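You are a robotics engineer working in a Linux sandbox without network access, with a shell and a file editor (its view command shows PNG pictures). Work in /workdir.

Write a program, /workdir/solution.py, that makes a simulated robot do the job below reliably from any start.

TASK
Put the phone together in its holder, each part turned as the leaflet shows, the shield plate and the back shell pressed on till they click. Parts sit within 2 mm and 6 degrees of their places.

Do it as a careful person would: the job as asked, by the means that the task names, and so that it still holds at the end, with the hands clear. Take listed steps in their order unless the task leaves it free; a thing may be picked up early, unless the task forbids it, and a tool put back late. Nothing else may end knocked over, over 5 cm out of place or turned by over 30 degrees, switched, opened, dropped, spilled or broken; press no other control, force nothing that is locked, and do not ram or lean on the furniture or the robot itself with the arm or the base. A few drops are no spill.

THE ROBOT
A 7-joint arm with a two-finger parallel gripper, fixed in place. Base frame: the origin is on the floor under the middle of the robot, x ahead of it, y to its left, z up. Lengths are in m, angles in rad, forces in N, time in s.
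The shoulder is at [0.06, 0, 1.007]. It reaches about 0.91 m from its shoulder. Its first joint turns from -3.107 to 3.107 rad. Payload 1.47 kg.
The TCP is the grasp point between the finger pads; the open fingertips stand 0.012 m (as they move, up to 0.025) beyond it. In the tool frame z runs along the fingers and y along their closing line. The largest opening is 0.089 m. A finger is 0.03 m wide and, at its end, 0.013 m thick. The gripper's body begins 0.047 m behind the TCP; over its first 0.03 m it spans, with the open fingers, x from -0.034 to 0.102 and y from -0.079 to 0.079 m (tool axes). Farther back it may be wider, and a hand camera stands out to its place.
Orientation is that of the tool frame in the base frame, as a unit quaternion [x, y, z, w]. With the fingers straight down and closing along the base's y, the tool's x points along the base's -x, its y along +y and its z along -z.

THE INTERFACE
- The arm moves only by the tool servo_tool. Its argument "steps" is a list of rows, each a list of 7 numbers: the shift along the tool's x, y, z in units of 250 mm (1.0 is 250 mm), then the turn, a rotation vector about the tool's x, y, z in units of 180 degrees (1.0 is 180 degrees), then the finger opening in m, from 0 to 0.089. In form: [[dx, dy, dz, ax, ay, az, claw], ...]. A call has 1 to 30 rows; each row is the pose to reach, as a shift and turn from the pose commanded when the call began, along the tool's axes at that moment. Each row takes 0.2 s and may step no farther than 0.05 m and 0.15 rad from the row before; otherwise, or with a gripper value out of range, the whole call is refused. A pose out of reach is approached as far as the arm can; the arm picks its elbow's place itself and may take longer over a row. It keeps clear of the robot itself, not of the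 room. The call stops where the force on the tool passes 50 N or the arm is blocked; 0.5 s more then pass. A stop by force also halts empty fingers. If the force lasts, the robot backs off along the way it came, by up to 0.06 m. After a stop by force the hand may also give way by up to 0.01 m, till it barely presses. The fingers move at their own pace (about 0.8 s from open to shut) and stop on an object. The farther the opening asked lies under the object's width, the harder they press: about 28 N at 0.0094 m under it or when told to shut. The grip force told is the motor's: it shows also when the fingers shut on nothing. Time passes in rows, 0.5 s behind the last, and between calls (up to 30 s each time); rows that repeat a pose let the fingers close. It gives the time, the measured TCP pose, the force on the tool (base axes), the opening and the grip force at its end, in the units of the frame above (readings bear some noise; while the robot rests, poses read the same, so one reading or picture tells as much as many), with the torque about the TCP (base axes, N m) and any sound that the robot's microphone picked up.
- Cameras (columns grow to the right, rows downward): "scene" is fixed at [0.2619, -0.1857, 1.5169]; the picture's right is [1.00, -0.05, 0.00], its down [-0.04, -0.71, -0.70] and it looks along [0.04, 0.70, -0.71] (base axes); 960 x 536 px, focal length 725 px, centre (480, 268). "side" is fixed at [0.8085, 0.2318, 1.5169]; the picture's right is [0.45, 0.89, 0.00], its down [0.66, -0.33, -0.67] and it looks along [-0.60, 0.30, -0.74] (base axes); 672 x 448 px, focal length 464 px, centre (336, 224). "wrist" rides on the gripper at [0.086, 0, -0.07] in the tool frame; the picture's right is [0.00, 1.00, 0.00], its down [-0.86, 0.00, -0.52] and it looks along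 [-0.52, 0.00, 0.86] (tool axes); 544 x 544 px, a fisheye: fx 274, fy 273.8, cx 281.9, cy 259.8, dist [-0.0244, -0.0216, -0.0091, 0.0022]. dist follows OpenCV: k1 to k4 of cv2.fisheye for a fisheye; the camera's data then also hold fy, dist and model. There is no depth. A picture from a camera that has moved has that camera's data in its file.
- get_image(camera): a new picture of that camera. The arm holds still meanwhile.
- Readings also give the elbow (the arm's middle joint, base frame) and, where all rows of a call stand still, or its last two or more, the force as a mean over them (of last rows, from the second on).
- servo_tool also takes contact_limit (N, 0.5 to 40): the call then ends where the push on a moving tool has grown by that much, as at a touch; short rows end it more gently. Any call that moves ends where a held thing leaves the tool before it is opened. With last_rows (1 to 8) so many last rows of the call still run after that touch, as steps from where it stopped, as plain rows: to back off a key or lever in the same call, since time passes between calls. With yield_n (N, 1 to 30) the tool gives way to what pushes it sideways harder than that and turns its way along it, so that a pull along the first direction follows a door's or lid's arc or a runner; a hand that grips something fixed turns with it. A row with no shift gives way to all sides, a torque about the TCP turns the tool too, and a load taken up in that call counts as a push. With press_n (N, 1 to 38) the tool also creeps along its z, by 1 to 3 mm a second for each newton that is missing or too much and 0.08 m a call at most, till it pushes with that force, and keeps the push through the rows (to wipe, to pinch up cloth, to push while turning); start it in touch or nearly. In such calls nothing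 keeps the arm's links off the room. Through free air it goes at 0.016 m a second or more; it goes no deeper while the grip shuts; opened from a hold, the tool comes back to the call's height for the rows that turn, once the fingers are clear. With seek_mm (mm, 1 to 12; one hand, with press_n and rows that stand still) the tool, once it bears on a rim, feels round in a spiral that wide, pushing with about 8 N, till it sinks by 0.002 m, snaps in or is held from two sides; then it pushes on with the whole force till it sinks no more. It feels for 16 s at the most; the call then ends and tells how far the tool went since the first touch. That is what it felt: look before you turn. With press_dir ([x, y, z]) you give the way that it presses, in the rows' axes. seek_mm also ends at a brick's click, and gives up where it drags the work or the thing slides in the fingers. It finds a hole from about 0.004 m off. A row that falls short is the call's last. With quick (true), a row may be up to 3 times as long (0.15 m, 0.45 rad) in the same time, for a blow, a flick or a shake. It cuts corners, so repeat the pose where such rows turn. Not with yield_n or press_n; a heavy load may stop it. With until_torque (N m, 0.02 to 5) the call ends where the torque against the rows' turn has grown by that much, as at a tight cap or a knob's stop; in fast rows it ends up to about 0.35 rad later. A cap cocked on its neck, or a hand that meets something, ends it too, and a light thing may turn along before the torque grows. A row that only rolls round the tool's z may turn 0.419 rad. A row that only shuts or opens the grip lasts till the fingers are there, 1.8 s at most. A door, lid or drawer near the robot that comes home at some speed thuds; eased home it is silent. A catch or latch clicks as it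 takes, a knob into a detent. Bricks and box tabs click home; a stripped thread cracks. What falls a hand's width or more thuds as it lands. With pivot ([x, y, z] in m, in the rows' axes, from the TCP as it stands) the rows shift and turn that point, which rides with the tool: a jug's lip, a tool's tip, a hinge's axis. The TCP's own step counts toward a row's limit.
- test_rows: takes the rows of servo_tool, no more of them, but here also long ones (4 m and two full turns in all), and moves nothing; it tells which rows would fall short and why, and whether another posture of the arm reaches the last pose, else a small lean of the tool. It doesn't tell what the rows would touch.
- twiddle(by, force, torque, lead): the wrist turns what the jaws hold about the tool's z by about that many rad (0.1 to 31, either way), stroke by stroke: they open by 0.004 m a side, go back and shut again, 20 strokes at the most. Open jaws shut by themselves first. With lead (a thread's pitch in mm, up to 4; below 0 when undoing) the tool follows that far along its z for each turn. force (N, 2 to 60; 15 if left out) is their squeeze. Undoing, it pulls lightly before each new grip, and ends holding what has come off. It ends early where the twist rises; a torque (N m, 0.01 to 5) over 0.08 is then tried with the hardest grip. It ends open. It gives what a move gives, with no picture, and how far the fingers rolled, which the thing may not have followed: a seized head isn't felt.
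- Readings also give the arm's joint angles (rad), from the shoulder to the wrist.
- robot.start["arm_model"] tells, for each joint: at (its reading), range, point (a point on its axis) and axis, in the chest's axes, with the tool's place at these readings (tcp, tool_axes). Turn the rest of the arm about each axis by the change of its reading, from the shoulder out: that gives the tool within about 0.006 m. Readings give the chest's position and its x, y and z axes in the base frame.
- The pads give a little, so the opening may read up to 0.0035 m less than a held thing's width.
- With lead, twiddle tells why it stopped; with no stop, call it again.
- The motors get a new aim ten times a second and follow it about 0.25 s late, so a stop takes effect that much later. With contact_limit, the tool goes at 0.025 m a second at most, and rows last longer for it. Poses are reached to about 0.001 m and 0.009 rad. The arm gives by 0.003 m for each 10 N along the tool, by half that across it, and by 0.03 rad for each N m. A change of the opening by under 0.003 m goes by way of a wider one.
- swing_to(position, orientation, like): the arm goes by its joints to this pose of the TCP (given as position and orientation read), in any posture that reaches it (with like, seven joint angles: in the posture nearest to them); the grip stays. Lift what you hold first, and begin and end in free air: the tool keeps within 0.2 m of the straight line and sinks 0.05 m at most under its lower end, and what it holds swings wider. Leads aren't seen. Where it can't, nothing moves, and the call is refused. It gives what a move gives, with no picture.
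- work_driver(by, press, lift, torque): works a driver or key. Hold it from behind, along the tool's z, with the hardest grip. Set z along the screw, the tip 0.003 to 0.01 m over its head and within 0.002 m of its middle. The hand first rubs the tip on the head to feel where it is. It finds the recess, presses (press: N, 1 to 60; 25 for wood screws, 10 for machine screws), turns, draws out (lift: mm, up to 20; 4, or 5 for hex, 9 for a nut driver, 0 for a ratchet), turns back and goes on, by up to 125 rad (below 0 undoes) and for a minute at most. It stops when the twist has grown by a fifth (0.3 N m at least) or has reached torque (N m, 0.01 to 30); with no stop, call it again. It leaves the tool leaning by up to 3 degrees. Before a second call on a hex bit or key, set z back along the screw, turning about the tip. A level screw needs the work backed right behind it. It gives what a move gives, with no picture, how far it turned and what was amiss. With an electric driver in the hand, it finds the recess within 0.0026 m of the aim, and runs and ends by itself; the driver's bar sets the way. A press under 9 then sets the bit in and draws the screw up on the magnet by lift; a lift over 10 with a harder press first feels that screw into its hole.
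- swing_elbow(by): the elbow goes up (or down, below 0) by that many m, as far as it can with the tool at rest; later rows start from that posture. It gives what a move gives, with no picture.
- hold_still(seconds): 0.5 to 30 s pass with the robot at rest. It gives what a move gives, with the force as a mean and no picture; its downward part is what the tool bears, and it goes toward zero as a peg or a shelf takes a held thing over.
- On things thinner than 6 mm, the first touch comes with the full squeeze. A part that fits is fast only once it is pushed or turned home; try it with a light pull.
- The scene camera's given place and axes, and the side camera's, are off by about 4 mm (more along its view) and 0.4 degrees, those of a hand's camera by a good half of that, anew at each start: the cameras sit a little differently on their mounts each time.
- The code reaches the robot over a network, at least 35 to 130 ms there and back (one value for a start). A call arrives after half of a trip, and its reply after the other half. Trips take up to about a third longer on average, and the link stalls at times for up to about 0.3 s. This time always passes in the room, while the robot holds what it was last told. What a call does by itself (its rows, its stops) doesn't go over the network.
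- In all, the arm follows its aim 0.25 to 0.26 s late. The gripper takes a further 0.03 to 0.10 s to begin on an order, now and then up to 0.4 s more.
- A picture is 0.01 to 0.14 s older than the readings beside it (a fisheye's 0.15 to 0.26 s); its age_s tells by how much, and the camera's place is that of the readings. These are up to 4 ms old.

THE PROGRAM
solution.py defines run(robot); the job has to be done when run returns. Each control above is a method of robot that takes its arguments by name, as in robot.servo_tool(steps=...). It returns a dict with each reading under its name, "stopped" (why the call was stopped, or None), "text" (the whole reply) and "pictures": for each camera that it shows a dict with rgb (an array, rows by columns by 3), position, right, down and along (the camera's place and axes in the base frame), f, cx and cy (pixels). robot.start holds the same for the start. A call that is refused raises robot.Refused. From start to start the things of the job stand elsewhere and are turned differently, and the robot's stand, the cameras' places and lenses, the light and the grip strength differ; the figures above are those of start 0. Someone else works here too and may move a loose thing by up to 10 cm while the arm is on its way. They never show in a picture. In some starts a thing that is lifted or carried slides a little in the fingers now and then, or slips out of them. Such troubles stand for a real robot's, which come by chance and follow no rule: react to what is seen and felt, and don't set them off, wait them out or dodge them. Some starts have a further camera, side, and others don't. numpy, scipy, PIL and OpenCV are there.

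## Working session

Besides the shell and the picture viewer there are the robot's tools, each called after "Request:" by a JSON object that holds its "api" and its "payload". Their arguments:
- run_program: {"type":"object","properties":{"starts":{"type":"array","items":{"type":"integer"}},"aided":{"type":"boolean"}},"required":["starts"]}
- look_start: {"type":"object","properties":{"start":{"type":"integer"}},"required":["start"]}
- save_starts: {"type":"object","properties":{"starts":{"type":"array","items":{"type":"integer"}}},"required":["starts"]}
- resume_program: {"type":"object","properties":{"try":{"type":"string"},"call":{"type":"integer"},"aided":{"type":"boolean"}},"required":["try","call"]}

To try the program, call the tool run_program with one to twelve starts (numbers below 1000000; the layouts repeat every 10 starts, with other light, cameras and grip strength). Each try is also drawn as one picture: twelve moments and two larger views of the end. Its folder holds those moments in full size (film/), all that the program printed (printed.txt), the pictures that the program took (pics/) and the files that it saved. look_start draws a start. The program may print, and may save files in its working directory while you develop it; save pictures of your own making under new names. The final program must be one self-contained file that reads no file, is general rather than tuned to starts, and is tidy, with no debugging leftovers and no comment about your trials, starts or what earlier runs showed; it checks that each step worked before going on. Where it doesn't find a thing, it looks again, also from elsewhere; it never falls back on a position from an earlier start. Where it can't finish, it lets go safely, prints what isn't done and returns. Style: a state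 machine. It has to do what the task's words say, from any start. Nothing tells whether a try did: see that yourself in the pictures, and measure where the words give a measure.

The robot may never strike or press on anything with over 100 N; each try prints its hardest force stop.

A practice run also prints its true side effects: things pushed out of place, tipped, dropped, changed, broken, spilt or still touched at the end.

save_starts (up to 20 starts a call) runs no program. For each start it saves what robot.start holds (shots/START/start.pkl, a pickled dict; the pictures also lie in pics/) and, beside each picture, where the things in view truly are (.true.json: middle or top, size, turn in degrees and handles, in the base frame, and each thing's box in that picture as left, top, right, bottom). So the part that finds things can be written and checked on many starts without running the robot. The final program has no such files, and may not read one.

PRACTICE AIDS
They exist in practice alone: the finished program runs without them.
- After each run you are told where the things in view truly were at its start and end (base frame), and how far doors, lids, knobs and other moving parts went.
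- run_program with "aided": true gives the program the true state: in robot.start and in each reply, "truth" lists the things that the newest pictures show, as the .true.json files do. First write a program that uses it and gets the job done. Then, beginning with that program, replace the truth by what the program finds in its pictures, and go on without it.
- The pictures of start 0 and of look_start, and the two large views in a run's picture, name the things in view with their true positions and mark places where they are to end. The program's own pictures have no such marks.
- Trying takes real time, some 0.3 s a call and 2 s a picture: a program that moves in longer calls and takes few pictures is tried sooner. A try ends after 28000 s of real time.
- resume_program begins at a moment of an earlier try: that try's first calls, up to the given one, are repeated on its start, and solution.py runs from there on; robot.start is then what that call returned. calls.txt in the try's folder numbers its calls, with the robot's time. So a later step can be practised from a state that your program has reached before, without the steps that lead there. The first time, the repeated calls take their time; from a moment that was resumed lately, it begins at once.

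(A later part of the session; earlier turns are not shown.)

```bash
cd /workdir/dev; cat s1_geom.py s2_models.py
```

```text
"""Put the phone together in its holder, in the order of the leaflet.

Lengths are in mm and poses are 4 x 4 matrices in the base frame, unless a name says otherwise.
"""
import functools

import cv2
import numpy as np
from scipy.spatial.transform import Rotation

UP = np.array([0.0, 0.0, 1.0])


# ---------------------------------------------------------------------------- poses

def pose(position=(0, 0, 0), rotvec=(0, 0, 0)):
    out = np.eye(4)
    out[:3, :3] = cv2.Rodrigues(np.asarray(rotvec, float))[0]
    out[:3, 3] = position
    return out


def shift(x=0.0, y=0.0, z=0.0):
    return pose((x, y, z))


def turn(axis, degrees):
    return pose(rotvec=np.radians(degrees) * np.eye(3)["xyz".index(axis)])


def inverse(a):
    out = np.eye(4)
    out[:3, :3] = a[:3, :3].T
    out[:3, 3] = -a[:3, :3].T @ a[:3, 3]
    return out


def apply(a, points):
    return np.asarray(points, float) @ a[:3, :3].T + a[:3, 3]


def twist(a):
    """Shift and rotation vector of a pose."""
    return np.concatenate([a[:3, 3], Rotation.from_matrix(a[:3, :3]).as_rotvec()])


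def unit(v):
    return np.asarray(v, float) / max(np.linalg.norm(v), 1e-9)


def heading(a):
    return np.degrees(np.arctan2(a[1, 0], a[0, 0]))


def lean(a):
    """Angle in degrees between a thing's own z and the vertical."""
    return np.degrees(np.arccos(np.clip(a[2, 2], -1, 1)))


def wrap(degrees):
    return (degrees + 180) % 360 - 180


def adjoint(a):
    """Carries a twist from a's own axes into the axes that a is given in."""
    out = np.zeros((6, 6))
    out[:3, :3] = out[3:, 3:] = a[:3, :3]
    out[:3, 3:] = np.cross(a[:3, 3], a[:3, :3].T).T
    return out


# ---------------------------------------------------------------------------- shapes

def rounded(x0, x1, y0, y1, radius=0.0):
    """Counter-clockwise outline of a rectangle with round corners."""
    radius = min(radius, (x1 - x0) / 2 - 0.01, (y1 - y0) / 2 - 0.01)
    arc = np.linspace(0, 90, 5) if radius > 0.3 else np.array([45.0])
    radius = radius if radius > 0.3 else 0.0
    corners = [(x1 - radius, y1 - radius), (x0 + radius, y1 - radius),
               (x0 + radius, y0 + radius), (x1 - radius, y0 + radius)]
    return np.array([(x + radius * np.cos(a), y + radius * np.sin(a))
                     for k, (x, y) in enumerate(corners) for a in np.radians(arc + 90 * k)])


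class Shape:
    """A body made of upright slabs.

    A row is (material, x0, x1, y0, y1, z0, z1, corner radius). A slab without thickness is a
    print on a face, and a "hole" is cut through the slab before it.
    """

    def __init__(self, rows):
        self.rows = rows
        self.starts, self.ends, self.edge_face = [], [], []
        self.normals, self.offsets, self.face_patch, self.patches = [], [], [], []
        slabs = []
        for material, x0, x1, y0, y1, z0, z1, radius in rows:
            outline = rounded(x0, x1, y0, y1, radius)
            if material == "hole":
                slabs[-1][1].append(outline[::-1])
            else:
                slabs.append((material, [outline], z0, z1))
        for slab in slabs:
            self._add_slab(*slab)
        for name in ("starts", "ends", "edge_face", "normals", "offsets", "face_patch"):
            setattr(self, name, np.array(getattr(self, name)))
        self.low, self.high = self.starts.min(0), self.starts.max(0)
        self.size, self.middle = self.high - self.low, (self.high + self.low) / 2
        self.corners = np.array(np.meshgrid(*zip(self.low, self.high))).reshape(3, -1).T

    def _add_slab(self, material, loops, z0, z1):
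        def at(loop, z):
            return np.column_stack([loop, np.full(len(loop), z)])

        self._add_face([at(loop, z1) for loop in loops], UP, (material, "top"))
        if z1 - z0 < 0.05:
            return
        self._add_face([at(loop, z0) for loop in loops], -UP, (material, "bottom"))
        for loop in loops:
            for a, b in zip(loop, np.roll(loop, -1, 0)):
                normal = unit([b[1] - a[1], a[0] - b[0], 0])
                quarter = round(np.degrees(np.arctan2(normal[1], normal[0])) / 90) % 4
                wall = np.array([[*a, z0], [*b, z0], [*b, z1], [*a, z1]])
                self._add_face([wall], normal, (material, quarter))

    def _add_face(self, loops, normal, patch):
        if patch not in self.patches:
            self.patches.append(patch)
        for loop in loops:
            self.starts.extend(loop)
            self.ends.extend(np.roll(loop, -1, 0))
            self.edge_face.extend([len(self.normals)] * len(loop))
        self.normals.append(normal)
        self.offsets.append(normal @ loops[0][0])
        self.face_patch.append(self.patches.index(patch))


def runs(counts):
    """0 .. n-1 for each n of counts, end to end."""
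    return np.arange(counts.sum()) - np.repeat(np.cumsum(counts) - counts, counts)


def rasterise(shape, placed, focal, centre, size):
    """Draws a shape, placed in a pinhole camera's axes: patch number + 1 and 1 / depth per pixel."""
    width, height = size
    normals = shape.normals @ placed[:3, :3].T
    offsets = shape.offsets + normals @ placed[:3, 3]
    keep = offsets[shape.edge_face] < -1e-3
    face = shape.edge_face[keep]
    a, b = (apply(placed, p[keep]) for p in (shape.starts, shape.ends))
    a, b = (focal * p[:, :2] / np.maximum(p[:, 2:], 5.0) + centre for p in (a, b))
    first, last = (np.clip(np.ceil(pick(a[:, 1], b[:, 1])), 0, height).astype(int)
                   for pick in (np.minimum, np.maximum))
    edge = np.repeat(np.arange(len(a)), last - first)
    row = first[edge] + runs(last - first)
    a, b, face = a[edge], b[edge], face[edge]
    column = a[:, 0] + (row - a[:, 1]) * (b[:, 0] - a[:, 0]) / (b[:, 1] - a[:, 1])
    column = np.clip(np.ceil(column), 0, width).astype(np.int64)
    crossings = np.sort((face * height + row) * (width + 1) + column)
    face, pixel = np.divmod(crossings[::2], height * (width + 1))
    row, column = np.divmod(pixel, width + 1)
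    length = crossings[1::2] - crossings[::2]
    plane = normals[face] / offsets[face, None] * 2.0 ** 36
    near = (plane[:, 0] * (column - centre[0]) + plane[:, 1] * (row - centre[1])) / focal + plane[:, 2]
    along = runs(length)
    keys = (np.repeat(near.astype(np.int64) * 256 + shape.face_patch[face] + 1, length)
            + np.repeat((plane[:, 0] / focal).astype(np.int64) * 256, length) * along)
    buffer = np.zeros(width * height, np.int64)
    np.maximum.at(buffer, np.repeat(row * width + column, length) + along, keys)
    buffer = buffer.reshape(height, width)
    return buffer & 255, buffer.astype(np.float32) * np.float32(2.0 ** -44)


def draw_flat(shape, placed, half, pitch):
    """Patch number + 1 and z of a shape seen from far above, on a grid of rows along y about the origin."""
    far, count = 6000.0, int(half / pitch)
    seen = np.diag([1.0, 1.0, -1.0, 1.0]) @ shift(z=-far) @ placed
    patch, near = rasterise(shape, seen, far / pitch, (count, count), (2 * count + 1,) * 2)
    return patch, far - 1 / np.maximum(near, 0.5 / far)


# ---------------------------------------------------------------------------- the kit

def disc(material, x, y, radius, z0, z1):
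    return material, x - radius, x + radius, y - radius, y + radius, z0, z1, radius


def block(material, x, y, length, width, z0, z1, radius=0.0):
    return material, x - length / 2, x + length / 2, y - width / 2, y + width / 2, z0, z1, radius


# Usual colour of each material where the trays read 140, and the spread of its log brightness.
TRAY_GREY = 140.0
COLOURS = {
    "black": ((58, 58, 58), 0.33), "glass": ((38, 38, 44), 0.35), "blue": ((47, 76, 130), 0.2),
    "brass": ((115, 108, 84), 0.35), "gold": ((165, 138, 72), 0.3), "green": ((51, 83, 63), 0.25),
    "mesh": ((145, 145, 143), 0.25), "navy": ((66, 78, 145), 0.3), "red": ((180, 78, 74), 0.22),
    "silver": ((171, 170, 167), 0.18), "slate": ((61, 77, 121), 0.2), "steel": ((140, 140, 138), 0.42),
    "violet": ((60, 65, 116), 0.22), "white": ((228, 218, 210), 0.2), "yellow": ((218, 162, 49), 0.2),
    "mat": ((52, 122, 145), 0.3), "tray": ((135, 135, 135), 0.2), "shade": ((85, 85, 85), 0.35),
    "floor": ((115, 115, 117), 0.35)}

# Parts are drawn as they lie in the phone: x along it, away from its cameras, and z up.
SHAPES = {
    "logic board": Shape([
        block("green", 0, 0, 33.5, 37.9, 0, 0.9, 4), ("steel", -14.47, 4.0, -16.59, 1.82, 0.9, 2.3, 0),
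        ("steel", -14.41, -3.02, 4.95, 15.77, 0.9, 2.3, 0), ("black", 0.13, 8.92, 6.01, 14.96, 0.9, 2.0, 0),
        ("gold", 11.55, 14.51, -3.11, 5.72, 0.9, 1.9, 0), ("gold", 11.55, 14.51, -15.11, -6.28, 0.9, 1.9, 0)]),
    "camera block": Shape([
        block("steel", 0, 0, 25.5, 11.34, 0, 4.55, 0.8),
        *[disc("black", x, 0, 3.56, 4.55, 5.2) for x in (-8.42, 0, 8.42)],
        *[disc("glass", x, 0, 2.3, 5.22, 5.22) for x in (-8.42, 0, 8.42)]]),
    "port board": Shape([
        block("blue", 0, 0, 20, 38, 0, 0.75, 4.2), ("steel", 2.65, 9.59, 2.76, 11.02, 0.75, 1.7, 0),
        ("gold", -8.02, -5.14, -11.9, -2.03, 0.75, 1.65, 0)]),
    "coin motor": Shape([disc("brass", 0, 0, 4.95, 0, 3.3), disc("black", 0, 0, 3.84, 3.5, 3.5)]),
    "loudspeaker": Shape([
        block("black", 0, 0, 19.9, 37.9, 0, 2.45, 4), ("silver", -6.05, 5.9, -14.93, 0.91, 2.47, 2.47, 0),
        ("mesh", -4.76, 4.61, -13.64, -0.38, 2.49, 2.49, 0), ("gold", -7.03, -3.04, 12.54, 15.51, 2.47, 2.47, 0),
        ("gold", -7.03, -3.04, 8.03, 10.99, 2.47, 2.47, 0)]),
    "pouch cell": Shape([
        block("black", 0, 0, 65, 51.8, 0, 3.9, 1.75), ("yellow", -32.33, -23.96, -24.5, 24.5, 3.92, 3.92, 0),
        ("white", 10.11, 28.55, -20.05, -6.03, 3.92, 3.92, 0), ("mesh", 11.08, 26.73, -19.1, -7.06, 3.94, 3.94, 0)]),
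    "shield plate": Shape([
        ("slate", -62.1, -20, -26.15, 13.62, 0, 0.85, 4.2), ("slate", -62.1, -20, 0, 13.62, 0, 0.85, 0),
        ("slate", -30.39, 42.25, -26.15, 26.15, 0, 0.85, 0), ("black", 30, 62.1, -26.15, 26.15, 0, 0.83, 4.2),
        ("steel", -25.99, 42.25, -25.26, 25.26, 0.87, 0.87, 0), disc("violet", -38.92, 0, 5.83, 0.87, 0.87)]),
    "back shell": Shape([
        block("navy", 0, 0, 131.9, 60, 0, 3.7, 7.9), ("black", -58.64, -30.74, 13.74, 26.41, 3.7, 4.0, 5),
        disc("white", -53.15, 9.03, 1.87, 3.72, 3.72), disc("violet", -39.15, 0, 5.9, 3.72, 3.72)]),
    "sim carrier": Shape([
        ("red", -7.52, 7.52, -13.39, 13.49, 0.6, 1.8, 2.5), ("red", -8.35, 8.35, -13.49, -12.15, 0, 2.6, 0),
        ("white", -4.43, 4.43, -5.17, 7.25, 1.82, 1.82, 0), ("gold", -3.57, 3.57, -3.15, 5.33, 1.84, 1.84, 0)])}
ORDER = list(SHAPES)
LOGIC, CAMERA, PORT, MOTOR, SPEAKER, CELL, SHIELD, SHELL, SIM = ORDER

# Places in the phone, from the middle of the frame's underside.
SEATS = {LOGIC: (-45.2, -7.05, 3.99), CAMERA: (-44.55, 20.23, 1.88), PORT: (51.9, -7.05, 2.03),
         MOTOR: (52.15, 19.5, 3.3), SPEAKER: (51.9, -7.05, 3.7), CELL: (6.78, 0, 2.03),
         SHIELD: (0, 0, 6.8), SHELL: (0, 0, 4.85), SIM: (-45.8, -17.85, 0.9)}
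CELL_FLOOR, LIP_TOP, SLOT_WALL = 2.0, 8.2, -29.8
FRAME = Shape([
    block("rim", 0, 0, 131.74, 59.82, 0, 4.85, 8.1), block("hole", 0, 0, 124.96, 53.22, 0, 0, 4.3),
    block("lip", 0, 0, 128.38, 56.72, 4.85, 7.78, 6.4), block("hole", 0, 0, 124.96, 53.22, 0, 0, 4.3),
    ("logic floor", -62.48, -27.93, -26.61, 12.5, 3.99, 3.99, 3.0),
    ("rib", -62.48, -27.93, -26.61, 12.5, 3.89, 3.89, 0),
    ("camera floor", -62.48, -27.93, 12.5, 26.61, 1.88, 1.88, 0),
    ("cell floor", -27.93, 41.35, -26.61, 26.61, 2.03, 2.03, 0),
    ("port floor", 41.35, 62.48, -26.61, 14.04, 2.03, 2.03, 0),
    ("rib", -27.93, -26.6, -26.61, 26.61, 1, 6.72, 0), ("rib", 40.16, 41.35, -26.61, 26.61, 1, 6.72, 0),
    ("rib", -62.48, -27.93, 12.5, 13.85, 1, 6.72, 0),
    ("rib", -62.48, -58.16, 13.85, 26.61, 1, 6.83, 0), ("rib", -30.95, -27.93, 13.85, 26.61, 1, 6.83, 0),
    ("rib", 41.35, 62.48, 12.5, 26.61, 1, 6.72, 0), ("hole", 46.68, 57.61, 14.04, 24.97, 0, 0, 0),
    ("motor floor", 46.68, 57.61, 14.04, 24.97, 3.79, 3.79, 0)])

# The mat and what stands on it, each from the middle of the mat's surface under it.
MAT_SIZE, HOLDER_SIZE = (660, 340), (170, 84)
FRAME_HEIGHT, TRAY_HEIGHT, STAND_HEIGHT = 26.5, 2.5, 11.5
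HOLDER = Shape([
    block("steel", 0, 0, *HOLDER_SIZE, 0, 4, 6), block("steel", 0, 0, 146, 46, 4, 20),
    *[block("black", x, y, 7.5, 6, 4, 31.8) for x, y in ((-48, 33), (0, 33), (48, 33), (-26, -33), (48, -33))],
    *[block("black", x, 0, 7, 31, 20, 31.8) for x in (-69.5, 69.5)]])
TRAYS = {
    (150, 200): {LOGIC: (-45, 65, 23.6, 26.5), CAMERA: (40, 65, 17.9, 8), PORT: (-45, -8, 14, 26.6),
                 SPEAKER: (40, -8, 14, 26.6), MOTOR: (-45, -75, 7, 7), SIM: (40, -75, 9.2, 17)},
    (150, 250): {SHELL: (0, 92, 100, 40), SHIELD: (0, -2, 95, 26), CELL: (0, -92, 50, 38)}}


# ---------------------------------------------------------------------------- the hand

HAND_CAMERA = shift(85.7, 0, -70) @ turn("y", -31.16) @ turn("z", 90)
LENS_CIRCLE, PALM_EDGE = 1.02, 0.56
WIDE_OPEN, SHOULDER_X, MOST_SWIVEL = 89.0, 60.0, 168.0
STILL = 5


def tip_reach(opening):
    """How far the fingertips stand beyond the TCP."""
    return float(np.interp(opening, [0, 10, 20, 40, 60, 75, 89], [24.6, 25.0, 25.1, 24.0, 21.0, 17.1, 12.0]))


def hand_silhouette(opening):
    """Boxes in the tool's axes that cover the fingers in the hand camera's picture."""
    tip, half = tip_reach(opening), opening / 2
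    return [box for side in (-1, 1) for box in (
        ((-16, side * (half - 0.2), tip - 40), (16, side * (half + 8), tip + 0.6)),
        ((-16, side * (half + 4), tip - 40), (16, side * (half + 15), tip - 10)),
        ((-15, side * (half - 1), -50), (15, side * (half + 30), tip - 40)))]
```

```bash
cd /workdir/dev; cat s3_vis.py s3b_bench.py
```

```text
# ---------------------------------------------------------------------------- pictures

def blur(image, sigma):
    return cv2.GaussianBlur(image, (0, 0), sigma).reshape(image.shape)


class View:
    """A picture and the pose of its camera. The hand camera's mount error is kept in `mount`."""

    def __init__(self, picture, mount=None, opening=None, gain=1.0):
        self.data = picture
        self.rgb = np.asarray(picture["rgb"], np.float32) * np.float32(gain)
        axes = np.column_stack([picture[k] for k in ("right", "down", "along")])
        self.told = pose(1000 * np.asarray(picture["position"]), Rotation.from_matrix(axes).as_rotvec())
        self.mount = np.eye(4) if mount is None else mount
        self.clear = np.ones(self.rgb.shape[:2], np.float32)
        if opening is not None:
            self._mask_hand(opening)

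    @property
    def camera(self):
        return self.told @ self.mount

    def pixels(self, points):
        """Where points, given in the camera's axes, lie in the picture."""
        data = self.data
        x, y, z = np.moveaxis(points, -1, 0)
        if data.get("model") == "fisheye":
            radius = np.hypot(x, y) + 1e-9
            angle = np.minimum(np.arctan2(radius, z), 1.4)
            scale = angle * np.polyval([*data["dist"][::-1], 1.0], angle ** 2) / radius
        else:
            scale = 1 / np.maximum(z, 1e-3)
        return np.stack([data["cx"] + data["f"] * scale * x,
                         data["cy"] + data.get("fy", data["f"]) * scale * y], -1).astype(np.float32)

    def sample(self, points, smooth=0.0):
        """Colours at a grid of points in the camera's axes, and whether they can be seen."""
        where = self.pixels(points)
        rgb = blur(self.rgb, smooth) if smooth > 0.3 else self.rgb
        return (cv2.remap(rgb, where, None, cv2.INTER_CUBIC, borderMode=cv2.BORDER_REPLICATE),
                (cv2.remap(self.clear, where, None, cv2.INTER_LINEAR) > 0.99) & (points[..., 2] > 0))

    def _mask_hand(self, opening):
        rows, columns = np.indices(self.clear.shape)
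        rows, columns = (rows - self.data["cy"]) / self.data["f"], (columns - self.data["cx"]) / self.data["f"]
        self.clear[(np.hypot(rows, columns) > LENS_CIRCLE) | (rows > PALM_EDGE)] = 0
        from_tool = inverse(HAND_CAMERA @ self.mount)
        for low, high in hand_silhouette(opening):
            grid = np.array(np.meshgrid(*np.linspace(low, high, 5).T)).reshape(3, -1).T
            hull = cv2.convexHull(self.pixels(apply(from_tool, grid)))
            cv2.fillConvexPoly(self.clear, np.round(hull).astype(np.int32), 0)


class Window:
    """A piece of a view as a pinhole camera aimed at a thing would see it."""

    FINE = 3

    def __init__(self, view, shape, placed, margin, step=1.0):
        seen = inverse(view.camera) @ placed
        corners = apply(seen, shape.corners)
        z = unit(sum(map(unit, corners)))
        y = unit(np.cross(z, seen[:3, 0] + 0.09 * seen[:3, 1]))
        self.view, self.aim = view, np.eye(4)
        self.aim[:3, :3] = np.column_stack([np.cross(y, z), y, z])
        self.focal = view.data["f"] / step
        corners = corners @ self.aim[:3, :3]
        flat = self.focal * np.clip(corners[:, :2] / np.maximum(corners[:, 2:], 5.0), -1.3, 1.3)
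        self.pitch = max(corners[:, 2].mean(), 5.0) / self.focal
        border = margin / self.pitch + 3
        self.centre = np.ceil(border - flat.min(0))
        self.size = np.ceil(flat.max(0) + border + self.centre).astype(int)
        x, y = np.meshgrid(*[(np.arange(n) - c) / self.focal for n, c in zip(self.size, self.centre)])
        self.rays = np.stack([x, y, np.ones_like(x)], -1).astype(np.float32)
        self.rgb, self.clear = view.sample(self.rays @ self.aim[:3, :3].T, 0.45 * (step - 1))

    @property
    def camera(self):
        return self.view.camera @ self.aim

    def draw(self, shape, placed, fine=FINE):
        return rasterise(shape, inverse(self.camera) @ placed, self.focal * fine,
                         (self.centre + 0.5) * fine - 0.5, self.size * fine)

    def hide(self, shape, placed, others):
        """Leaves out the pixels where other things stand in front of the shape."""
        own = cv2.dilate(self.draw(shape, placed, 1)[1], np.ones((5, 5), np.uint8))
        for other, where in others:
            near = self.draw(other, where, 1)[1]
            front = (own > 0) & (near > own * 1.004)
            self.clear &= cv2.dilate(front.astype(np.uint8), np.ones((3, 3), np.uint8)) == 0


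class Match:
    """How a shape at a pose compares with a window; each face's colour is taken from the picture."""

    def __init__(self, window, shape, placed):
        width, height = window.size
        fine, count = window.FINE, len(shape.patches) + 1
        patch, near = window.draw(shape, placed)
        seen = np.flatnonzero(np.bincount(patch.ravel(), minlength=count) + (np.arange(count) == 0))
        number = np.zeros(count, np.int64)
        number[seen] = np.arange(len(seen))
        cell = np.arange(width * height).reshape(height, width).repeat(fine, 0).repeat(fine, 1)
        cover = np.bincount((cell * len(seen) + number[patch]).ravel(), minlength=width * height * len(seen))
        cover = blur(cover.reshape(height, width, -1).astype(np.float32) / fine ** 2, 0.9)
        image = blur(window.rgb, 0.55)
        clear = cv2.erode(window.clear.astype(np.uint8), np.ones((3, 3), np.uint8)) > 0

        behind = (clear & (cover[..., 0] > 0.97)).astype(np.float32)[..., None]
        backdrop = ((blur(image * behind, 2.0) + 1e-4 * image) / (blur(behind, 2.0) + 1e-4))
        own = clear & (cover[..., 0] < 0.9)
        shares = cover[own][:, 1:]
        rest = (image - backdrop * cover[..., :1])[own]
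        usual = np.array([COLOURS.get(shape.patches[k - 1][0], COLOURS["black"])[0] for k in seen[1:]], float)
        usual = usual.reshape(-1, 3)
        colours = np.linalg.solve(shares.T @ shares + 0.3 * np.eye(len(usual)), shares.T @ rest + 0.3 * usual)
        colours = np.clip(colours, 0, 290).astype(np.float32)
        self.colours = {shape.patches[k - 1]: (c, n) for k, c, n in zip(seen[1:], colours, shares.sum(0))}
        self.backdrop = np.median(backdrop[behind[..., 0] > 0], 0) if behind.any() else np.full(3, 128.0)
        drawn = cover[..., 1:] @ colours + backdrop * cover[..., :1]

        near = cv2.dilate(near, np.ones((fine, fine), np.uint8))[fine // 2::fine, fine // 2::fine]
        near = cv2.dilate(np.ascontiguousarray(near), np.ones((5, 5), np.uint8))
        used = clear & (near > 0)
        mask = used.astype(np.float32)[..., None]
        norm = blur(mask, 2.5) + 1e-4

        def detail(values):
            return (values - blur(values * mask, 2.5) / norm) * mask

        slopes = []
        for order in ((1, 0), (0, 1)):
            moving = cv2.Sobel(drawn, -1, *order, ksize=1) - cv2.Sobel(backdrop, -1, *order, ksize=1) * cover[..., :1]
            slopes.append(detail(moving / 2)[used])
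        error, total = detail(image - drawn), detail(image)
        weight = 1 / (1 + blur((error ** 2).sum(-1), 1.0)[used] / 500)
        point = window.rays[used] / near[used, None]
        x, y, _ = window.rays[used].T
        one, zero = np.ones_like(x), np.zeros_like(x)
        flows = [np.column_stack(d) * (window.focal * near[used, None]) for d in ((one, zero, -x), (zero, one, -y))]
        flows = [np.hstack([f, np.cross(point, f)]) for f in flows]
        jacobian = -sum(s[:, :, None] * f[:, None, :] for s, f in zip(slopes, flows)).reshape(-1, 6)
        jacobian = jacobian @ adjoint(inverse(window.camera) @ placed)
        weighted = jacobian.T * np.repeat(weight, 3) / 2000
        self.information = weighted @ jacobian
        self.gradient = weighted @ error[used].ravel()
        self.detail, self.unexplained = (np.sqrt((v[used] ** 2).sum(-1) + 25).astype(float) - 5 for v in (total, error))
        self.detail, self.unexplained = (v.sum() * window.pitch ** 2 for v in (self.detail, self.unexplained))
        self.visible = own.sum() / max((cover[..., 0] < 0.9).sum(), 1)
        self.drawn, self.error, self.weight, self.used = drawn, error, weight, used


def refine(shape, placed, views, steps=(2.5, 1.0), prior=None, others=(), rounds=8):
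    """Moves a pose till the shape matches the views; returns it with the last matches.

    `prior` is a pose and the spread (mm, rad; in its own axes) that is allowed around it.
    """
    matches = []
    for step in steps:
        windows = [Window(view, shape, placed, 2.0 * step + 1, step) for view in views]
        for window in windows:
            if others:
                window.hide(shape, placed, others)
        for _ in range(rounds):
            matches = [Match(window, shape, placed) for window in windows]
            damping = np.diag([0.3] * 3 + [30.0] * 3)
            information = sum(m.information for m in matches) + damping
            gradient = sum(m.gradient for m in matches)
            if prior is not None:
                stiffness = 1 / np.square(prior[1])
                information = information + np.diag(stiffness)
                gradient = gradient + stiffness * twist(inverse(placed) @ prior[0])
            change = 1.3 * np.linalg.solve(information, gradient)
            travel = np.abs(apply(pose(change[:3], change[3:]), shape.corners) - shape.corners).max()
            change *= min(1.0, 1.2 * step / max(travel, 1e-6))
            placed = placed @ pose(change[:3], change[3:])
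            if travel < 0.04 * step ** 2:
                break
    return placed, matches


def misfit(matches):
    """The share of the picture's detail that the drawn shape leaves unexplained."""
    return (sum(m.unexplained for m in matches) + 1) / (sum(m.detail for m in matches) + 1e-3)


def calibrate(shape, placed, views, steps=(4.0, 2.0, 1.0), rounds=5):
    """Finds a level thing's pose and the hand camera's mount error from views all round it."""
    mount = views[0].mount
    for step in steps:
        windows = [Window(view, shape, placed, 2.0 * step + 2, step) for view in views]
        for _ in range(rounds):
            stiffness = 1 / np.square([50, 50, 50, 1e-4, 1e-4, 1, 3, 3, 3, 0.006, 0.006, 0.006])
            information = np.diag(stiffness)
            gradient = -stiffness * np.concatenate([np.zeros(6), twist(mount)])
            matches = [Match(window, shape, placed) for window in windows]
            for view, match in zip(views, matches):
                chain = np.hstack([np.eye(6), -adjoint(inverse(placed) @ view.camera)])
                information += chain.T @ match.information @ chain
                gradient += chain.T @ match.gradient
            change = 1.2 * np.linalg.solve(information, gradient)
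            placed, mount = placed @ pose(change[:3], change[3:6]), mount @ pose(change[6:9], change[9:])
            for view in views:
                view.mount = mount
            if np.abs(change[[0, 1, 2, 6, 7, 8]]).max() < 0.03 * step:
                break
    return placed, mount, matches


# ---------------------------------------------------------------------------- finding the bench

def hues(rgb):
    """Log brightness, and log red and log blue against green."""
    logs = np.log(np.maximum(rgb, 0) + 20.0)
    return np.stack([logs.mean(-1), logs[..., 0] - logs[..., 1], logs[..., 2] - logs[..., 1]], -1)


def from_above(view, centre, half, pitch):
    """Colours of a level square in rows along y, and where the view shows it."""
    axis = np.arange(-int(half / pitch), int(half / pitch) + 1) * pitch
    points = np.stack([*np.meshgrid(axis, axis), np.zeros((len(axis),) * 2)], -1) + centre
    return view.sample(apply(inverse(view.camera), points))


def mat_map(view, centre, half, pitch):
    """1 where a level square has the mat's colour, -1 where it has another, 0 where it is unseen."""
    rgb, clear = from_above(view, centre, half, pitch)
    _, red, blue = np.moveaxis(hues(rgb), -1, 0)
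    return np.where((red < -0.35) & (blue > -0.05) & (blue < 0.42), 1, -1).astype(np.float32) * clear


def find_rectangle(signs, centre, half, pitch, size, border):
    """The best place for a rectangle that is 1 inside and -1 round about, and its score up to 1."""
    reach = np.ceil((np.hypot(*size) / 2 + border) / pitch)
    x, y = np.meshgrid(*[np.arange(-reach, reach + 1) * pitch] * 2)
    best = (-1.0, None)
    for yaw in np.arange(0, 180, 3.0):
        along, across = apply(turn("z", -yaw), np.stack([x, y, 0 * x], -1))[..., :2].transpose(2, 0, 1)
        outside = np.maximum(np.abs(along) - size[0] / 2, np.abs(across) - size[1] / 2)
        inner, outer = (outside < 0) & (outside > -1.5 * border), (outside > 0) & (outside < border)
        kernel = (inner / inner.sum() - outer / outer.sum()).astype(np.float32) / 2
        _, score, _, (column, row) = cv2.minMaxLoc(cv2.filter2D(signs, -1, kernel, borderType=cv2.BORDER_CONSTANT))
        if score > best[0]:
            best = score, pose(centre + [column * pitch - half, row * pitch - half, 0]) @ turn("z", yaw)
    return best


def find_mat(views):
    """The mat lies at the height where the views agree on it. Returns its pose or None."""
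    def agreement(height):
        maps = np.array([mat_map(view, height * UP, 1000, 10) for view in views])
        votes, against = (maps > 0).sum(0), (maps < 0).sum(0)
        return (votes > 1).sum() / (((votes > 0) & (votes + against > 1)).sum() + 100)

    centre = max(np.arange(500, 1000, 5), key=agreement) * UP
    signs = np.sign(sum(mat_map(view, centre, 1000, 8) for view in views) + 0.5 * np.max(
        [mat_map(view, centre, 1000, 8) > 0 for view in views], 0)).astype(np.float32)
    score, mat = find_rectangle(signs, centre, 1000, 8, MAT_SIZE, 25)
    return mat if score > 0.4 else None


def find_plates(views, mat):
    """Rough poses of the holder and the trays by their sizes; those not seen are left out."""
    centre = mat[:3, 3]
    signs = -np.sign(sum(mat_map(view, centre, 420, 3) for view in views))
    found = {size: find_rectangle(signs, centre, 420, 3, size, 12) for size in (HOLDER_SIZE, *TRAYS)}
    return {size: where for size, (score, where) in found.items() if score > 0.6}


def tray_shape(size, stands=()):
    return Shape([block("tray", 0, 0, *size, 0, TRAY_HEIGHT, 6),
                  *[block("tray", *stand, TRAY_HEIGHT, STAND_HEIGHT) for stand in stands]])


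class Bench:
    """Where the frame, the trays and the parts are. A part whose place is unknown is not in `parts`."""

    def __init__(self, mat, frame):
        self.frame = frame
        self.level = frame[2, 3] - FRAME_HEIGHT
        self.mat = pose([*mat[:2, 3], self.level]) @ turn("z", heading(mat))
        self.trays, self.stands, self.parts = {}, {}, {}

    def add_tray(self, size, rough, views):
        facing = heading(self.frame) + wrap(2 * (heading(rough) - heading(self.frame))) / 2
        rough = pose([*rough[:2, 3], self.level]) @ turn("z", facing)
        tray, _ = refine(tray_shape(size), rough, views, (6, 2.5), (rough, [10, 10, 0.01, 1e-4, 1e-4, 0.1]), rounds=5)
        self.trays[size] = tray_shape(size, TRAYS[size].values()), tray
        self.stands.update({name: tray @ shift(x, y, STAND_HEIGHT) for name, (x, y, _, _) in TRAYS[size].items()})

    def seat(self, name):
        return self.frame @ shift(*SEATS[name])

    def things(self, without=None):
        """Shapes and poses of all that is known to be on the mat."""
        return [(HOLDER, self.frame @ shift(z=-FRAME_HEIGHT)), (FRAME, self.frame), *self.trays.values(),
                *[(SHAPES[name], where) for name, where in self.parts.items() if name != without]]

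    def relief(self, origin, half, pitch, without=None):
        """Heights above a level origin, in rows along its y."""
        local, count = inverse(origin), 2 * int(half / pitch) + 1
        heights = np.full((count, count), self.level - origin[2, 3], np.float32)
        for shape, where in self.things(without):
            if np.linalg.norm((local @ where)[:2, 3]) < 1.42 * half + np.linalg.norm(shape.size) / 2:
                heights = np.maximum(heights, draw_flat(shape, local @ where, half, pitch)[1])
        return heights
```

```bash
cd /workdir/dev; cat s3c_parts.py s4_arm.py; cat t11.py ds.py tru.py eng.py viz.py
```

```text
# ---------------------------------------------------------------------------- finding parts

UPRIGHT = [np.eye(4)] * 4 + [turn(axis, a) for axis in "xy" for a in (-30, 30)]
OVERTURNED = [turn(axis, a) for axis in "xy" for a in (-80, 80)] + [turn("x", 180)] * 2


def usual_hues(material):
    return hues(np.array(COLOURS[material][0], float))


def likelihood(colours, material):
    """How densely a material gives these colours, with a floor for glare and the unforeseen."""
    middle = usual_hues(material)
    spread = np.array([COLOURS[material][1], *[0.04 + 0.17 * np.hypot(*middle[1:])] * 2])
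    distance = (((colours - middle) / spread).astype(np.float32) ** 2).sum(-1)
    return np.exp(-0.5 * distance) / np.float32(15.75 * spread.prod()) + 2.0


def material_of(patch):
    material, side = patch
    if material == "tray" and side != "top":
        return "shade"
    return material if material in COLOURS else "floor" if "floor" in material else "black"


@functools.cache
def skin(shape):
    """Points spread over a shape's outside, about its middle: their places, normals and materials."""
    pitch = np.sqrt(shape.size[0] * shape.size[1]) / 13
    points, normals, materials = [], [], []
    for side in [turn("x", a) for a in (0, 90, 180, 270)] + [turn("y", a) for a in (90, 270)]:
        patch, height = draw_flat(shape, side @ pose(-shape.middle), shape.size.max() / 2 + pitch, pitch)
        row, column = np.nonzero(patch)
        flat = (np.column_stack([column, row]) - len(patch) // 2) * pitch
        points.extend(apply(inverse(side), np.column_stack([flat, height[row, column]])))
        normals.extend([side[2, :3]] * len(row))
        materials.extend(shape.patches[k - 1][0] for k in patch[row, column])
    return np.array(points, np.float32), np.array(normals, np.float32), np.array(materials)


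class Overlook:
    """A level square of a view, with the odds that each pixel shows a material and not the known scene."""

    def __init__(self, view, bench, name, centre, half, pitch):
        self.eye = view.camera[:3, 3]
        self.focal = (self.eye[2] - centre[2]) / pitch
        self.centre = (self.eye - centre)[:2] / pitch + int(half / pitch)
        rgb, clear = from_above(view, centre, half, pitch)
        colours, names = hues(rgb), list(COLOURS)
        known, self.near = np.full(clear.shape, -1), np.zeros(clear.shape, np.float32)
        corners = apply(bench.mat, np.pad(rounded(-0.5, 0.5, -0.5, 0.5) * MAT_SIZE, ((0, 0), (0, 1))))
        outline = np.round((corners - centre)[:, :2] / pitch + int(half / pitch)).astype(np.int32)
        known[cv2.fillConvexPoly(np.zeros(clear.shape, np.uint8), outline, 1) > 0] = names.index("mat")
        for shape, where in bench.things(name):
            seen = np.diag([1.0, 1.0, -1.0, 1.0]) @ pose(-self.eye) @ where
            patch, near = rasterise(shape, seen, self.focal, self.centre, clear.shape)
            numbers = np.array([0] + [names.index(material_of(p)) for p in shape.patches])
            known, self.near = np.where(near > self.near, numbers[patch], known), np.maximum(near, self.near)
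        clear &= known >= 0
        usual = np.full(clear.shape, 2.0, np.float32)
        for number in np.unique(known[clear]):
            there = cv2.dilate((known == number).astype(np.uint8), np.ones((3, 3), np.uint8)) > 0
            usual[there] = np.maximum(usual[there], likelihood(colours[there], names[number]))

        _, normals, materials = skin(SHAPES[name])
        average = (np.mean([usual_hues(m) for m in materials[normals[:, 2] > 0.5]], 0) + usual_hues("tray")) / 2
        mask = clear.astype(np.float32)[..., None]
        wide = 0.25 * np.sqrt(SHAPES[name].size[:2].prod()) / pitch
        contrast = colours - blur(colours * mask, wide) / (blur(mask, wide) + 1e-3)
        strange = np.clip(12 / np.sqrt(usual), 1.0, 6.0)
        self.odds = np.array([clear * (np.clip(np.log(likelihood(colours, m) / usual), -2.5, 1.5)
                                       + np.clip(2.5 * strange * (contrast @ (usual_hues(m) - average)), -3, 3))
                              for m in np.unique(materials)], np.float32)
        self.odds[:, [0, -1]] = self.odds[:, :, [0, -1]] = 0

    def cells(self, offsets):
        """Row and column of points that are given from the eye, and whether nothing known hides them."""
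        depth = np.maximum(-offsets[..., 2:], 5.0)
        cells = np.clip(self.focal * offsets[..., :2] / depth + self.centre + 0.5, 0, len(self.near) - 1).astype(int)
        row, column = cells[..., 1], cells[..., 0]
        return row, column, (depth[..., 0] - 1.0) * self.near[row, column] < 1


class Search:
    """Makes guesses at a part's pose from its colours, leaving out what known things account for."""

    def __init__(self, bench, name, views, centre, half):
        self.shape = SHAPES[name]
        self.points, self.normals, materials = skin(self.shape)
        self.material = np.unique(materials, return_inverse=True)[1]
        centre = np.array([*centre[:2], bench.level + 8])
        room, pitch = half + self.shape.size.max() / 2 + 25, 0.55 + self.shape.size.max() / 150
        self.overlooks = [Overlook(view, bench, name, centre, room, pitch) for view in views]
        ground = bench.relief(pose(centre), half, 2.0, name)
        axis = (np.arange(len(ground)) - len(ground) // 2) * 2.0
        self.places = np.stack([*np.meshgrid(axis, axis), ground + self.shape.size[2]], -1).reshape(-1, 3) + centre
        self.spread = 0.22 * np.sqrt(self.shape.size[:2].prod()) / pitch
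        self.level = bench.level

    def score(self, turns, middles):
        """Mean odds over the part's face and the views, for each of these attitudes and places."""
        total = np.zeros(len(turns))
        turned = self.points @ turns.transpose(0, 2, 1).astype(np.float32)
        for overlook in self.overlooks:
            offsets = (middles - overlook.eye).astype(np.float32)
            toward = -np.einsum("nij,ni->nj", turns, offsets) / np.linalg.norm(offsets, axis=1, keepdims=True)
            facing = toward @ self.normals.T
            which, point = np.nonzero(facing > 0.05)
            row, column, free = overlook.cells(turned[which, point] + offsets[which])
            odds = np.where(free, overlook.odds[self.material[point], row, column], -0.3)
            total += np.bincount(which, odds * facing[which, point], len(turns))
        return total / (len(self.overlooks) * (self.normals[:, 2] > 0.5).sum())

    def support(self, placed):
        return self.score(placed[None, :3, :3], apply(placed, self.shape.middle)[None])[0]

    def seeds(self, count):
        """Places, apart from each other, that have all of the part's colours round them."""
        shares = np.sqrt(np.bincount(self.material, self.normals[:, 2] + 1.2))
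        votes = 0
        for overlook in self.overlooks:
            cells = overlook.cells(self.places - overlook.eye)[:2]
            for share, odds in zip(shares, overlook.odds):
                votes = votes + share * np.sqrt(blur(np.maximum(odds - 1, 0), self.spread)[cells] + 1e-6)
        chosen = []
        for _ in range(count):
            chosen.append(self.places[np.argmax(votes)])
            votes[np.linalg.norm((self.places - chosen[-1])[:, :2], axis=1) < 0.5 * self.shape.size.max() + 6] = -1
        return chosen

    def guesses(self, seed, attitudes):
        """Lets many guesses wander uphill from a seed, dropping the worse; returns a few unlike ones."""
        dice = np.random.default_rng(0)
        turns = np.array([(turn("z", yaw + 5 * k) @ attitude)[:3, :3]
                          for k, attitude in enumerate(attitudes) for yaw in range(0, 360, 20)])
        middles, scores = np.tile(seed, (len(turns), 1)), np.full(len(turns), -np.inf)
        size = 1.2 + self.shape.size.max() / 14
        for keep, tries, stride in ((70, 8, 1), (36, 10, 0.7), (20, 16, 0.5), (12, 24, 0.35), (10, 30, 0.2)):
            count = len(turns) * tries
            wobble = Rotation.from_rotvec(dice.normal(0, 0.16 * stride, (count, 3))).as_matrix()
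            new_turns = wobble @ np.repeat(turns, tries, 0)
            new_middles = np.repeat(middles, tries, 0) + dice.normal(0, stride, (count, 3)) * [size, size, 3]
            lowest = self.level + 0.4 * np.abs(new_turns[:, 2]) @ self.shape.size
            new_middles[:, 2] = np.maximum(new_middles[:, 2], lowest)
            new_scores = self.score(new_turns, new_middles)
            best = new_scores.reshape(-1, tries).argmax(1) + tries * np.arange(len(turns))
            better = new_scores[best] > scores
            for old, new in ((turns, new_turns), (middles, new_middles), (scores, new_scores)):
                old[better] = new[best[better]]
            order = np.argsort(-scores)[:keep]
            turns, middles, scores = turns[order], middles[order], scores[order]
        unlike = [k for k in range(len(turns)) if all(np.trace(turns[j].T @ turns[k]) < 2.7 for j in range(k))]
        return [(scores[k], pose(middles[k], Rotation.from_matrix(turns[k]).as_rotvec()) @ pose(-self.shape.middle))
                for k in unlike[:3]]


# ---------------------------------------------------------------------------- the arm

def pointing_down(position, facing, tilt=0.0):
    """Tool pose with the camera's side toward `facing`; a tilt above 0 raises the camera."""
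    return pose(position) @ turn("z", facing) @ turn("x", 180) @ turn("y", tilt)


def facing_of(tool):
    return np.degrees(np.arctan2(tool[1, 1], tool[0, 1])) + 90


def tilt_of(tool):
    return np.degrees(np.arctan2(tool[2, 0], -tool[2, 2]))


def bearing(position):
    """Direction of a point as the shoulder sees it."""
    return np.degrees(np.arctan2(position[1], position[0] - SHOULDER_X))


def swivel(tool):
    """How far the wrist is turned from facing straight away from the robot."""
    return wrap(facing_of(tool) - bearing(tool[:3, 3]))


def viewpoint(target, facing, ahead, height, tilt=0.0):
    """Tool pose that puts the camera above a target and ahead of it, looking back at it."""
    camera = apply(pose(target) @ turn("z", facing), [ahead, 0, height])
    return pointing_down(camera, facing, tilt) @ pose(-HAND_CAMERA[:3, 3])


class Hand:
    """The arm and its gripper. `aim` is the pose last commanded and `claw` the opening."""

    def __init__(self, robot):
        self.robot = robot
        self.reading = robot.start
        self.aim = self.pose
        self.claw = WIDE_OPEN
        self.mount = np.eye(4)
        self.clicks = 0

    @property
    def pose(self):
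        return pose(1000 * np.asarray(self.reading["position"]),
                    Rotation.from_quat(self.reading["orientation"]).as_rotvec())

    @property
    def opening(self):
        return 1000 * self.reading["grip_width"]

    @property
    def force(self):
        return np.asarray(self.reading["contact_force"], float)

    @property
    def tip_height(self):
        return self.pose[2, 3] - tip_reach(self.opening)

    def send(self, path, **options):
        """Runs through the poses; returns whether it got to the end."""
        for first in range(0, len(path), 20):
            rows = path[first:first + 20]
            steps = [twist(inverse(self.aim) @ row) / np.repeat([250, np.pi], 3) for row in rows]
            self.reading = self.robot.servo_tool(
                steps=[[*map(float, step), self.claw / 1000] for step in steps], **options)
            self.clicks += any(sound in str(self.reading.get("heard")) for sound in ("snap", "click"))
            if self.reading["stopped"]:
                self.aim = self.pose
                return False
            self.aim = rows[-1]
        return True

    def move(self, *goals, step=30.0, rest=0, **options):
        """Goes in straight lines; the wrist turns the way that keeps it within its range."""
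        def state(tool):
            return np.array([*tool[:3, 3], swivel(tool), tilt_of(tool)])

        path, start = [], state(self.aim)
        for goal in map(state, goals):
            change = goal - start
            swing = change[3] + wrap(bearing(goal) - bearing(start))
            count = int(max(np.linalg.norm(change[:3]) / step, np.hypot(swing, change[4]) / 6.5)) + 1
            for *position, turned, tilt in np.linspace(start, goal, count + 1)[1:]:
                path.append(pointing_down(position, turned + bearing(position), tilt))
            start = goal
        return self.send(path + path[-1:] * rest, **options)

    def travel(self, goal, height, **options):
        """Goes up, across with the TCP at least at that height, and down to the goal."""
        over = [shift(z=max(height - tool[2, 3], 0)) @ tool for tool in (self.aim, goal)]
        if over[0][2, 3] > self.aim[2, 3] + 1 and not self.move(over[0], step=12):
            return False
        return self.move(over[1], over[1], goal, **options)

    def settle(self, goal, across=0.2, up=0.3, tries=30):
        """The joints move in small jumps: aims anew till the reading is close to the goal."""
        for k in range(tries):
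            error = twist(inverse(self.pose) @ goal)
            slack = 1 + max(0, k - 12) / 12
            if (np.abs(error) < slack * np.array([across, across, up, 0.008, 0.008, across / 60])).all():
                return True
            push = self.force @ self.pose[:3, :3]
            error[:3] = np.where((np.abs(push) > 2.5) & (push * error[:3] < 0), 0.3 * np.sign(push), error[:3])
            wobble = 0.002 * np.array([np.sin(2.4 * k), np.cos(1.7 * k), 0])
            if not self.send([self.aim @ pose(0.7 * error[:3], 0.5 * error[3:] + wobble)]):
                return False
        return False

    def push(self, direction, force, reach):
        """Creeps along a direction till it pushes with that force; returns whether it came to that."""
        for _ in range(int(reach)):
            lacking = force + self.force @ direction
            stride = 2.0 if 6 < lacking < force - 3 else 1.0
            if not self.send([pose(stride * direction) @ self.aim]) or -self.force @ direction >= force:
                return True
        return False

    def grip(self, claw, rest=1):
        self.claw = float(np.clip(claw, 0, WIDE_OPEN))
        return self.send([self.aim] * rest)

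    def holds(self, width):
        return self.reading["grasp_force"] > 3 and abs(self.opening - width) < 3

    def look(self):
        picture = self.robot.get_image(camera="wrist")["pictures"]["wrist"]
        return View(picture, self.mount, self.opening)


from ds import *
for s in map(int,sys.argv[1:]):
    D=load(s); T=truth(s%10); t=time.time(); B=bench(D); print(s)
    for n in (LOGIC,PORT,SIM,SPEAKER,MOTOR,CAMERA,SHELL,CELL,SHIELD):
        big=n in (CELL,SHIELD,SHELL); V=D['big' if big else 'small']; sh=SHAPES[n]; t=time.time()
        S=Search(B,n,V,B.trays[(150,250) if big else (150,200)][1][:3,3],130); sd=S.seeds(3)
        G=sorted([(sc,k,a is UPRIGHT,g) for k,x in enumerate(sd) for a in (UPRIGHT,OVERTURNED) for sc,g in S.guesses(x,a)],key=lambda g:-g[0]); t2=time.time()
        R=[refine(sh,g[3],V,(3,1.5) if big else (2,1)) for g in G[:4]]; k=int(np.argmin([misfit(r[1]) for r in R])); P,ms=R[k]; B.parts[n]=P
        p,y,tl=T.get(n,(np.zeros(3),0,0)); e=np.linalg.norm(apply(inverse(WF),mid(n,P)[:3,3])-p)
        print(f' {n[:4]} e{e:.1f} {y:.0f}/{tl}',wp(mid(n,P)),f'k{k} s{G[k][1]} sup {S.support(P):.2f} q',' '.join(f'{misfit(r[1]):.2f}({g[0]:.1f}{"u" if g[2] else "o"})' for r,g in zip(R,G)),f't {t2-t:.1f} {time.time()-t2:.1f}')
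from tru import *
STARTS=[100,101,103,104,105,106,107,108,109]
def load(s):
    D=pickle.load(open(f'/workdir/runs/026_start{s}/D.pkl','rb'))
    for k in ('over','cal','small','big'): D[k]=[View(p,D['mount'],89) for p in D[k]]
    ims=[orth(v,WF@shift(z=745),-275,-135,-120,70,2) for v in D['over']]; white=np.median(np.vstack([im[ok] for im,ok in ims]),0)
    for k in ('cal','small','big'): D[k]=[View(v.data,D['mount'],89,140/white) for v in D[k]]
    return D
def places(u0,u1,v0,v1,zs=(747,755)):
    return apply(WF,np.array(np.meshgrid(np.arange(u0,u1,3.),np.arange(v0,v1,3.),zs)).reshape(3,-1).T)
def mid(n,T): return T@pose(SHAPES[n].middle)
def bench(D):
    B=Bench(D['mat'],pose(D['F'][:3,3])@turn('z',heading(D['F'])))
    B.mat=WF@shift(0,-35,B.level)
    B.add_tray((150,200),D['P'][150,200],D['small']); B.add_tray((150,250),D['P'][150,250],D['big']); return B
from eng import *
NAMES={n:n for n in ORDER}; NAMES[SPEAKER]='small loudspeaker'
def truth(s):
    o={}
    for f in ('scene','wrist','side'):
        p=f'/workdir/shots/{s}/pics/000_{f}.true.json'
        if os.path.exists(p):
            for t in json.load(open(p))['things']:
                for k,n in NAMES.items():
                    if t['name']==n: o[k]=(apply(inverse(WF),np.array(t['centre'])*1e3),wrap(t['yaw']+45),t['tilt'])
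    return o
if __name__=='__main__':
    for s in range(10):
        print(s,' '.join(f"{k[:4]}({p[0]:.0f},{p[1]:.0f},{p[2]-700:.0f}|{y:.0f}{'/'+str(t) if t>3 else ''})" for k,(p,y,t) in truth(s).items()))
import pickle,time,sys,json,os
for _f in ['s1_geom.py','s2_models.py','s3_vis.py','s3b_bench.py','s3c_parts.py','s4_arm.py','s5_plan.py']:
    if os.path.exists('/workdir/dev/'+_f): exec(compile(open('/workdir/dev/'+_f).read(),_f,'exec'))
from viz import mont,save,gam,grid
WF=pose((283,467,0))@turn('z',-45)
def lv(s,n,mount=None,run='005'):
    d=pickle.load(open(f'/workdir/runs/{run}_start{s}/{n}.pkl','rb')); v=View(d['pictures']['wrist'],mount,d['read']['grip_width']*1000); v.read=d['read']; return v
def u8(x): return np.clip(x,0,255).astype(np.uint8)
def orth(v,T,x0,x1,y0,y1,res):
    xs=np.arange(x0,x1,res)+res/2; ys=np.arange(y1,y0,-res)-res/2
    P=np.stack([*np.meshgrid(xs,ys),np.zeros((len(ys),len(xs)))],-1)
    return v.sample(apply(inverse(v.camera)@T,P))
def gridmm(im,x0,x1,y0,y1,res,step=5): return grid(im,x0/1e3,x1/1e3,y0/1e3,y1/1e3,res/1e3,step/1e3)
from PIL import Image
import glob
np.set_printoptions(precision=2,suppress=True,linewidth=170)
def lp(f,mount=None,opening=89):
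    d=json.load(open(f[:-4]+'.json')); d['rgb']=np.array(Image.open(f).convert('RGB')); return View(d,mount,opening)
def wt(T): return twist(inverse(WF)@T)*[1,1,1,57.3,57.3,57.3]
def wp(T): p=apply(inverse(WF),T[:3,3]); return f'({p[0]:.1f},{p[1]:.1f},{p[2]-700:.1f}|{wrap(heading(T)+45):.0f}/{lean(T):.0f})'
import numpy as np, cv2, pickle, json
from PIL import Image
O=np.array([0.283,0.467,0.0]); U=np.array([1,-1,0])/2**.5; V=np.array([1,1,0])/2**.5; Z=np.array([0,0,1.])
def W(u,v,z): return O+u*U+v*V+z*Z
def load(f,cam='wrist'):
    if f.endswith('.pkl'):
        d=pickle.load(open(f,'rb')); p=d['pictures']; return p[cam] if cam in p else list(p.values())[0]
    d=json.load(open(f[:-4]+'.json')); d={k:(np.array(v) if isinstance(v,list) else v) for k,v in d.items()}
    d['rgb']=np.array(Image.open(f).convert('RGB')); return d
def project(c,P):
    d=P-c['position']; x=d@c['right']; y=d@c['down']; z=d@c['along']
    if c.get('model')=='fisheye':
        r=np.hypot(x,y)+1e-12; t=np.arctan2(r,z); k=c['dist']; t2=t*t
        td=t*(1+t2*(k[0]+t2*(k[1]+t2*(k[2]+t2*k[3]))))
        return np.stack([c['cx']+c['f']*td*x/r, c['cy']+c['fy']*td*y/r],-1)
    return np.stack([c['cx']+c['f']*x/z,c['cy']+c['f']*y/z],-1)
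def ortho(c,o,ex,ey,x0,x1,y0,y1,res,interp=cv2.INTER_CUBIC):
    xs=np.arange(x0,x1,res)+res/2; ys=np.arange(y1,y0,-res)-res/2
    P=o+xs[None,:,None]*ex+ys[:,None,None]*ey
    m=project(c,P).astype(np.float32)
    return cv2.remap(c['rgb'],m[...,0]-0.5,m[...,1]-0.5,interp)
def grid(im,x0,x1,y0,y1,res,step=0.01):
    im=im.copy()
    for x in np.arange(np.ceil(x0/step)*step,x1,step):
        px=int(round((x-x0)/res)); cv2.line(im,(px,0),(px,8),(255,255,0),1); cv2.line(im,(px,im.shape[0]-8),(px,im.shape[0]),(255,255,0),1); cv2.putText(im,f'{x*1000:.0f}',(px-10,22),0,0.4,(255,255,0),1)
    for y in np.arange(np.ceil(y0/step)*step,y1,step):
        py=int(round((y1-y)/res)); cv2.line(im,(0,py),(8,py),(255,255,0),1); cv2.line(im,(im.shape[1]-8,py),(im.shape[1],py),(255,255,0),1); cv2.putText(im,f'{y*1000:.0f}',(10,py+4),0,0.4,(255,255,0),1)
    return im
def mont(ims,n):
    h=max(i.shape[0] for i in ims); w=max(i.shape[1] for i in ims)
    M=np.zeros((h*((len(ims)+n-1)//n),w*n,3),np.uint8)
    for k,i in enumerate(ims): M[k//n*h:k//n*h+i.shape[0],k%n*w:k%n*w+i.shape[1]]=i
    return M
def save(im,f): Image.fromarray(im).save('/workdir/v/'+f+'.png')
def gam(im,g=0.6): return (255*(im/255.)**g).astype(np.uint8)
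```

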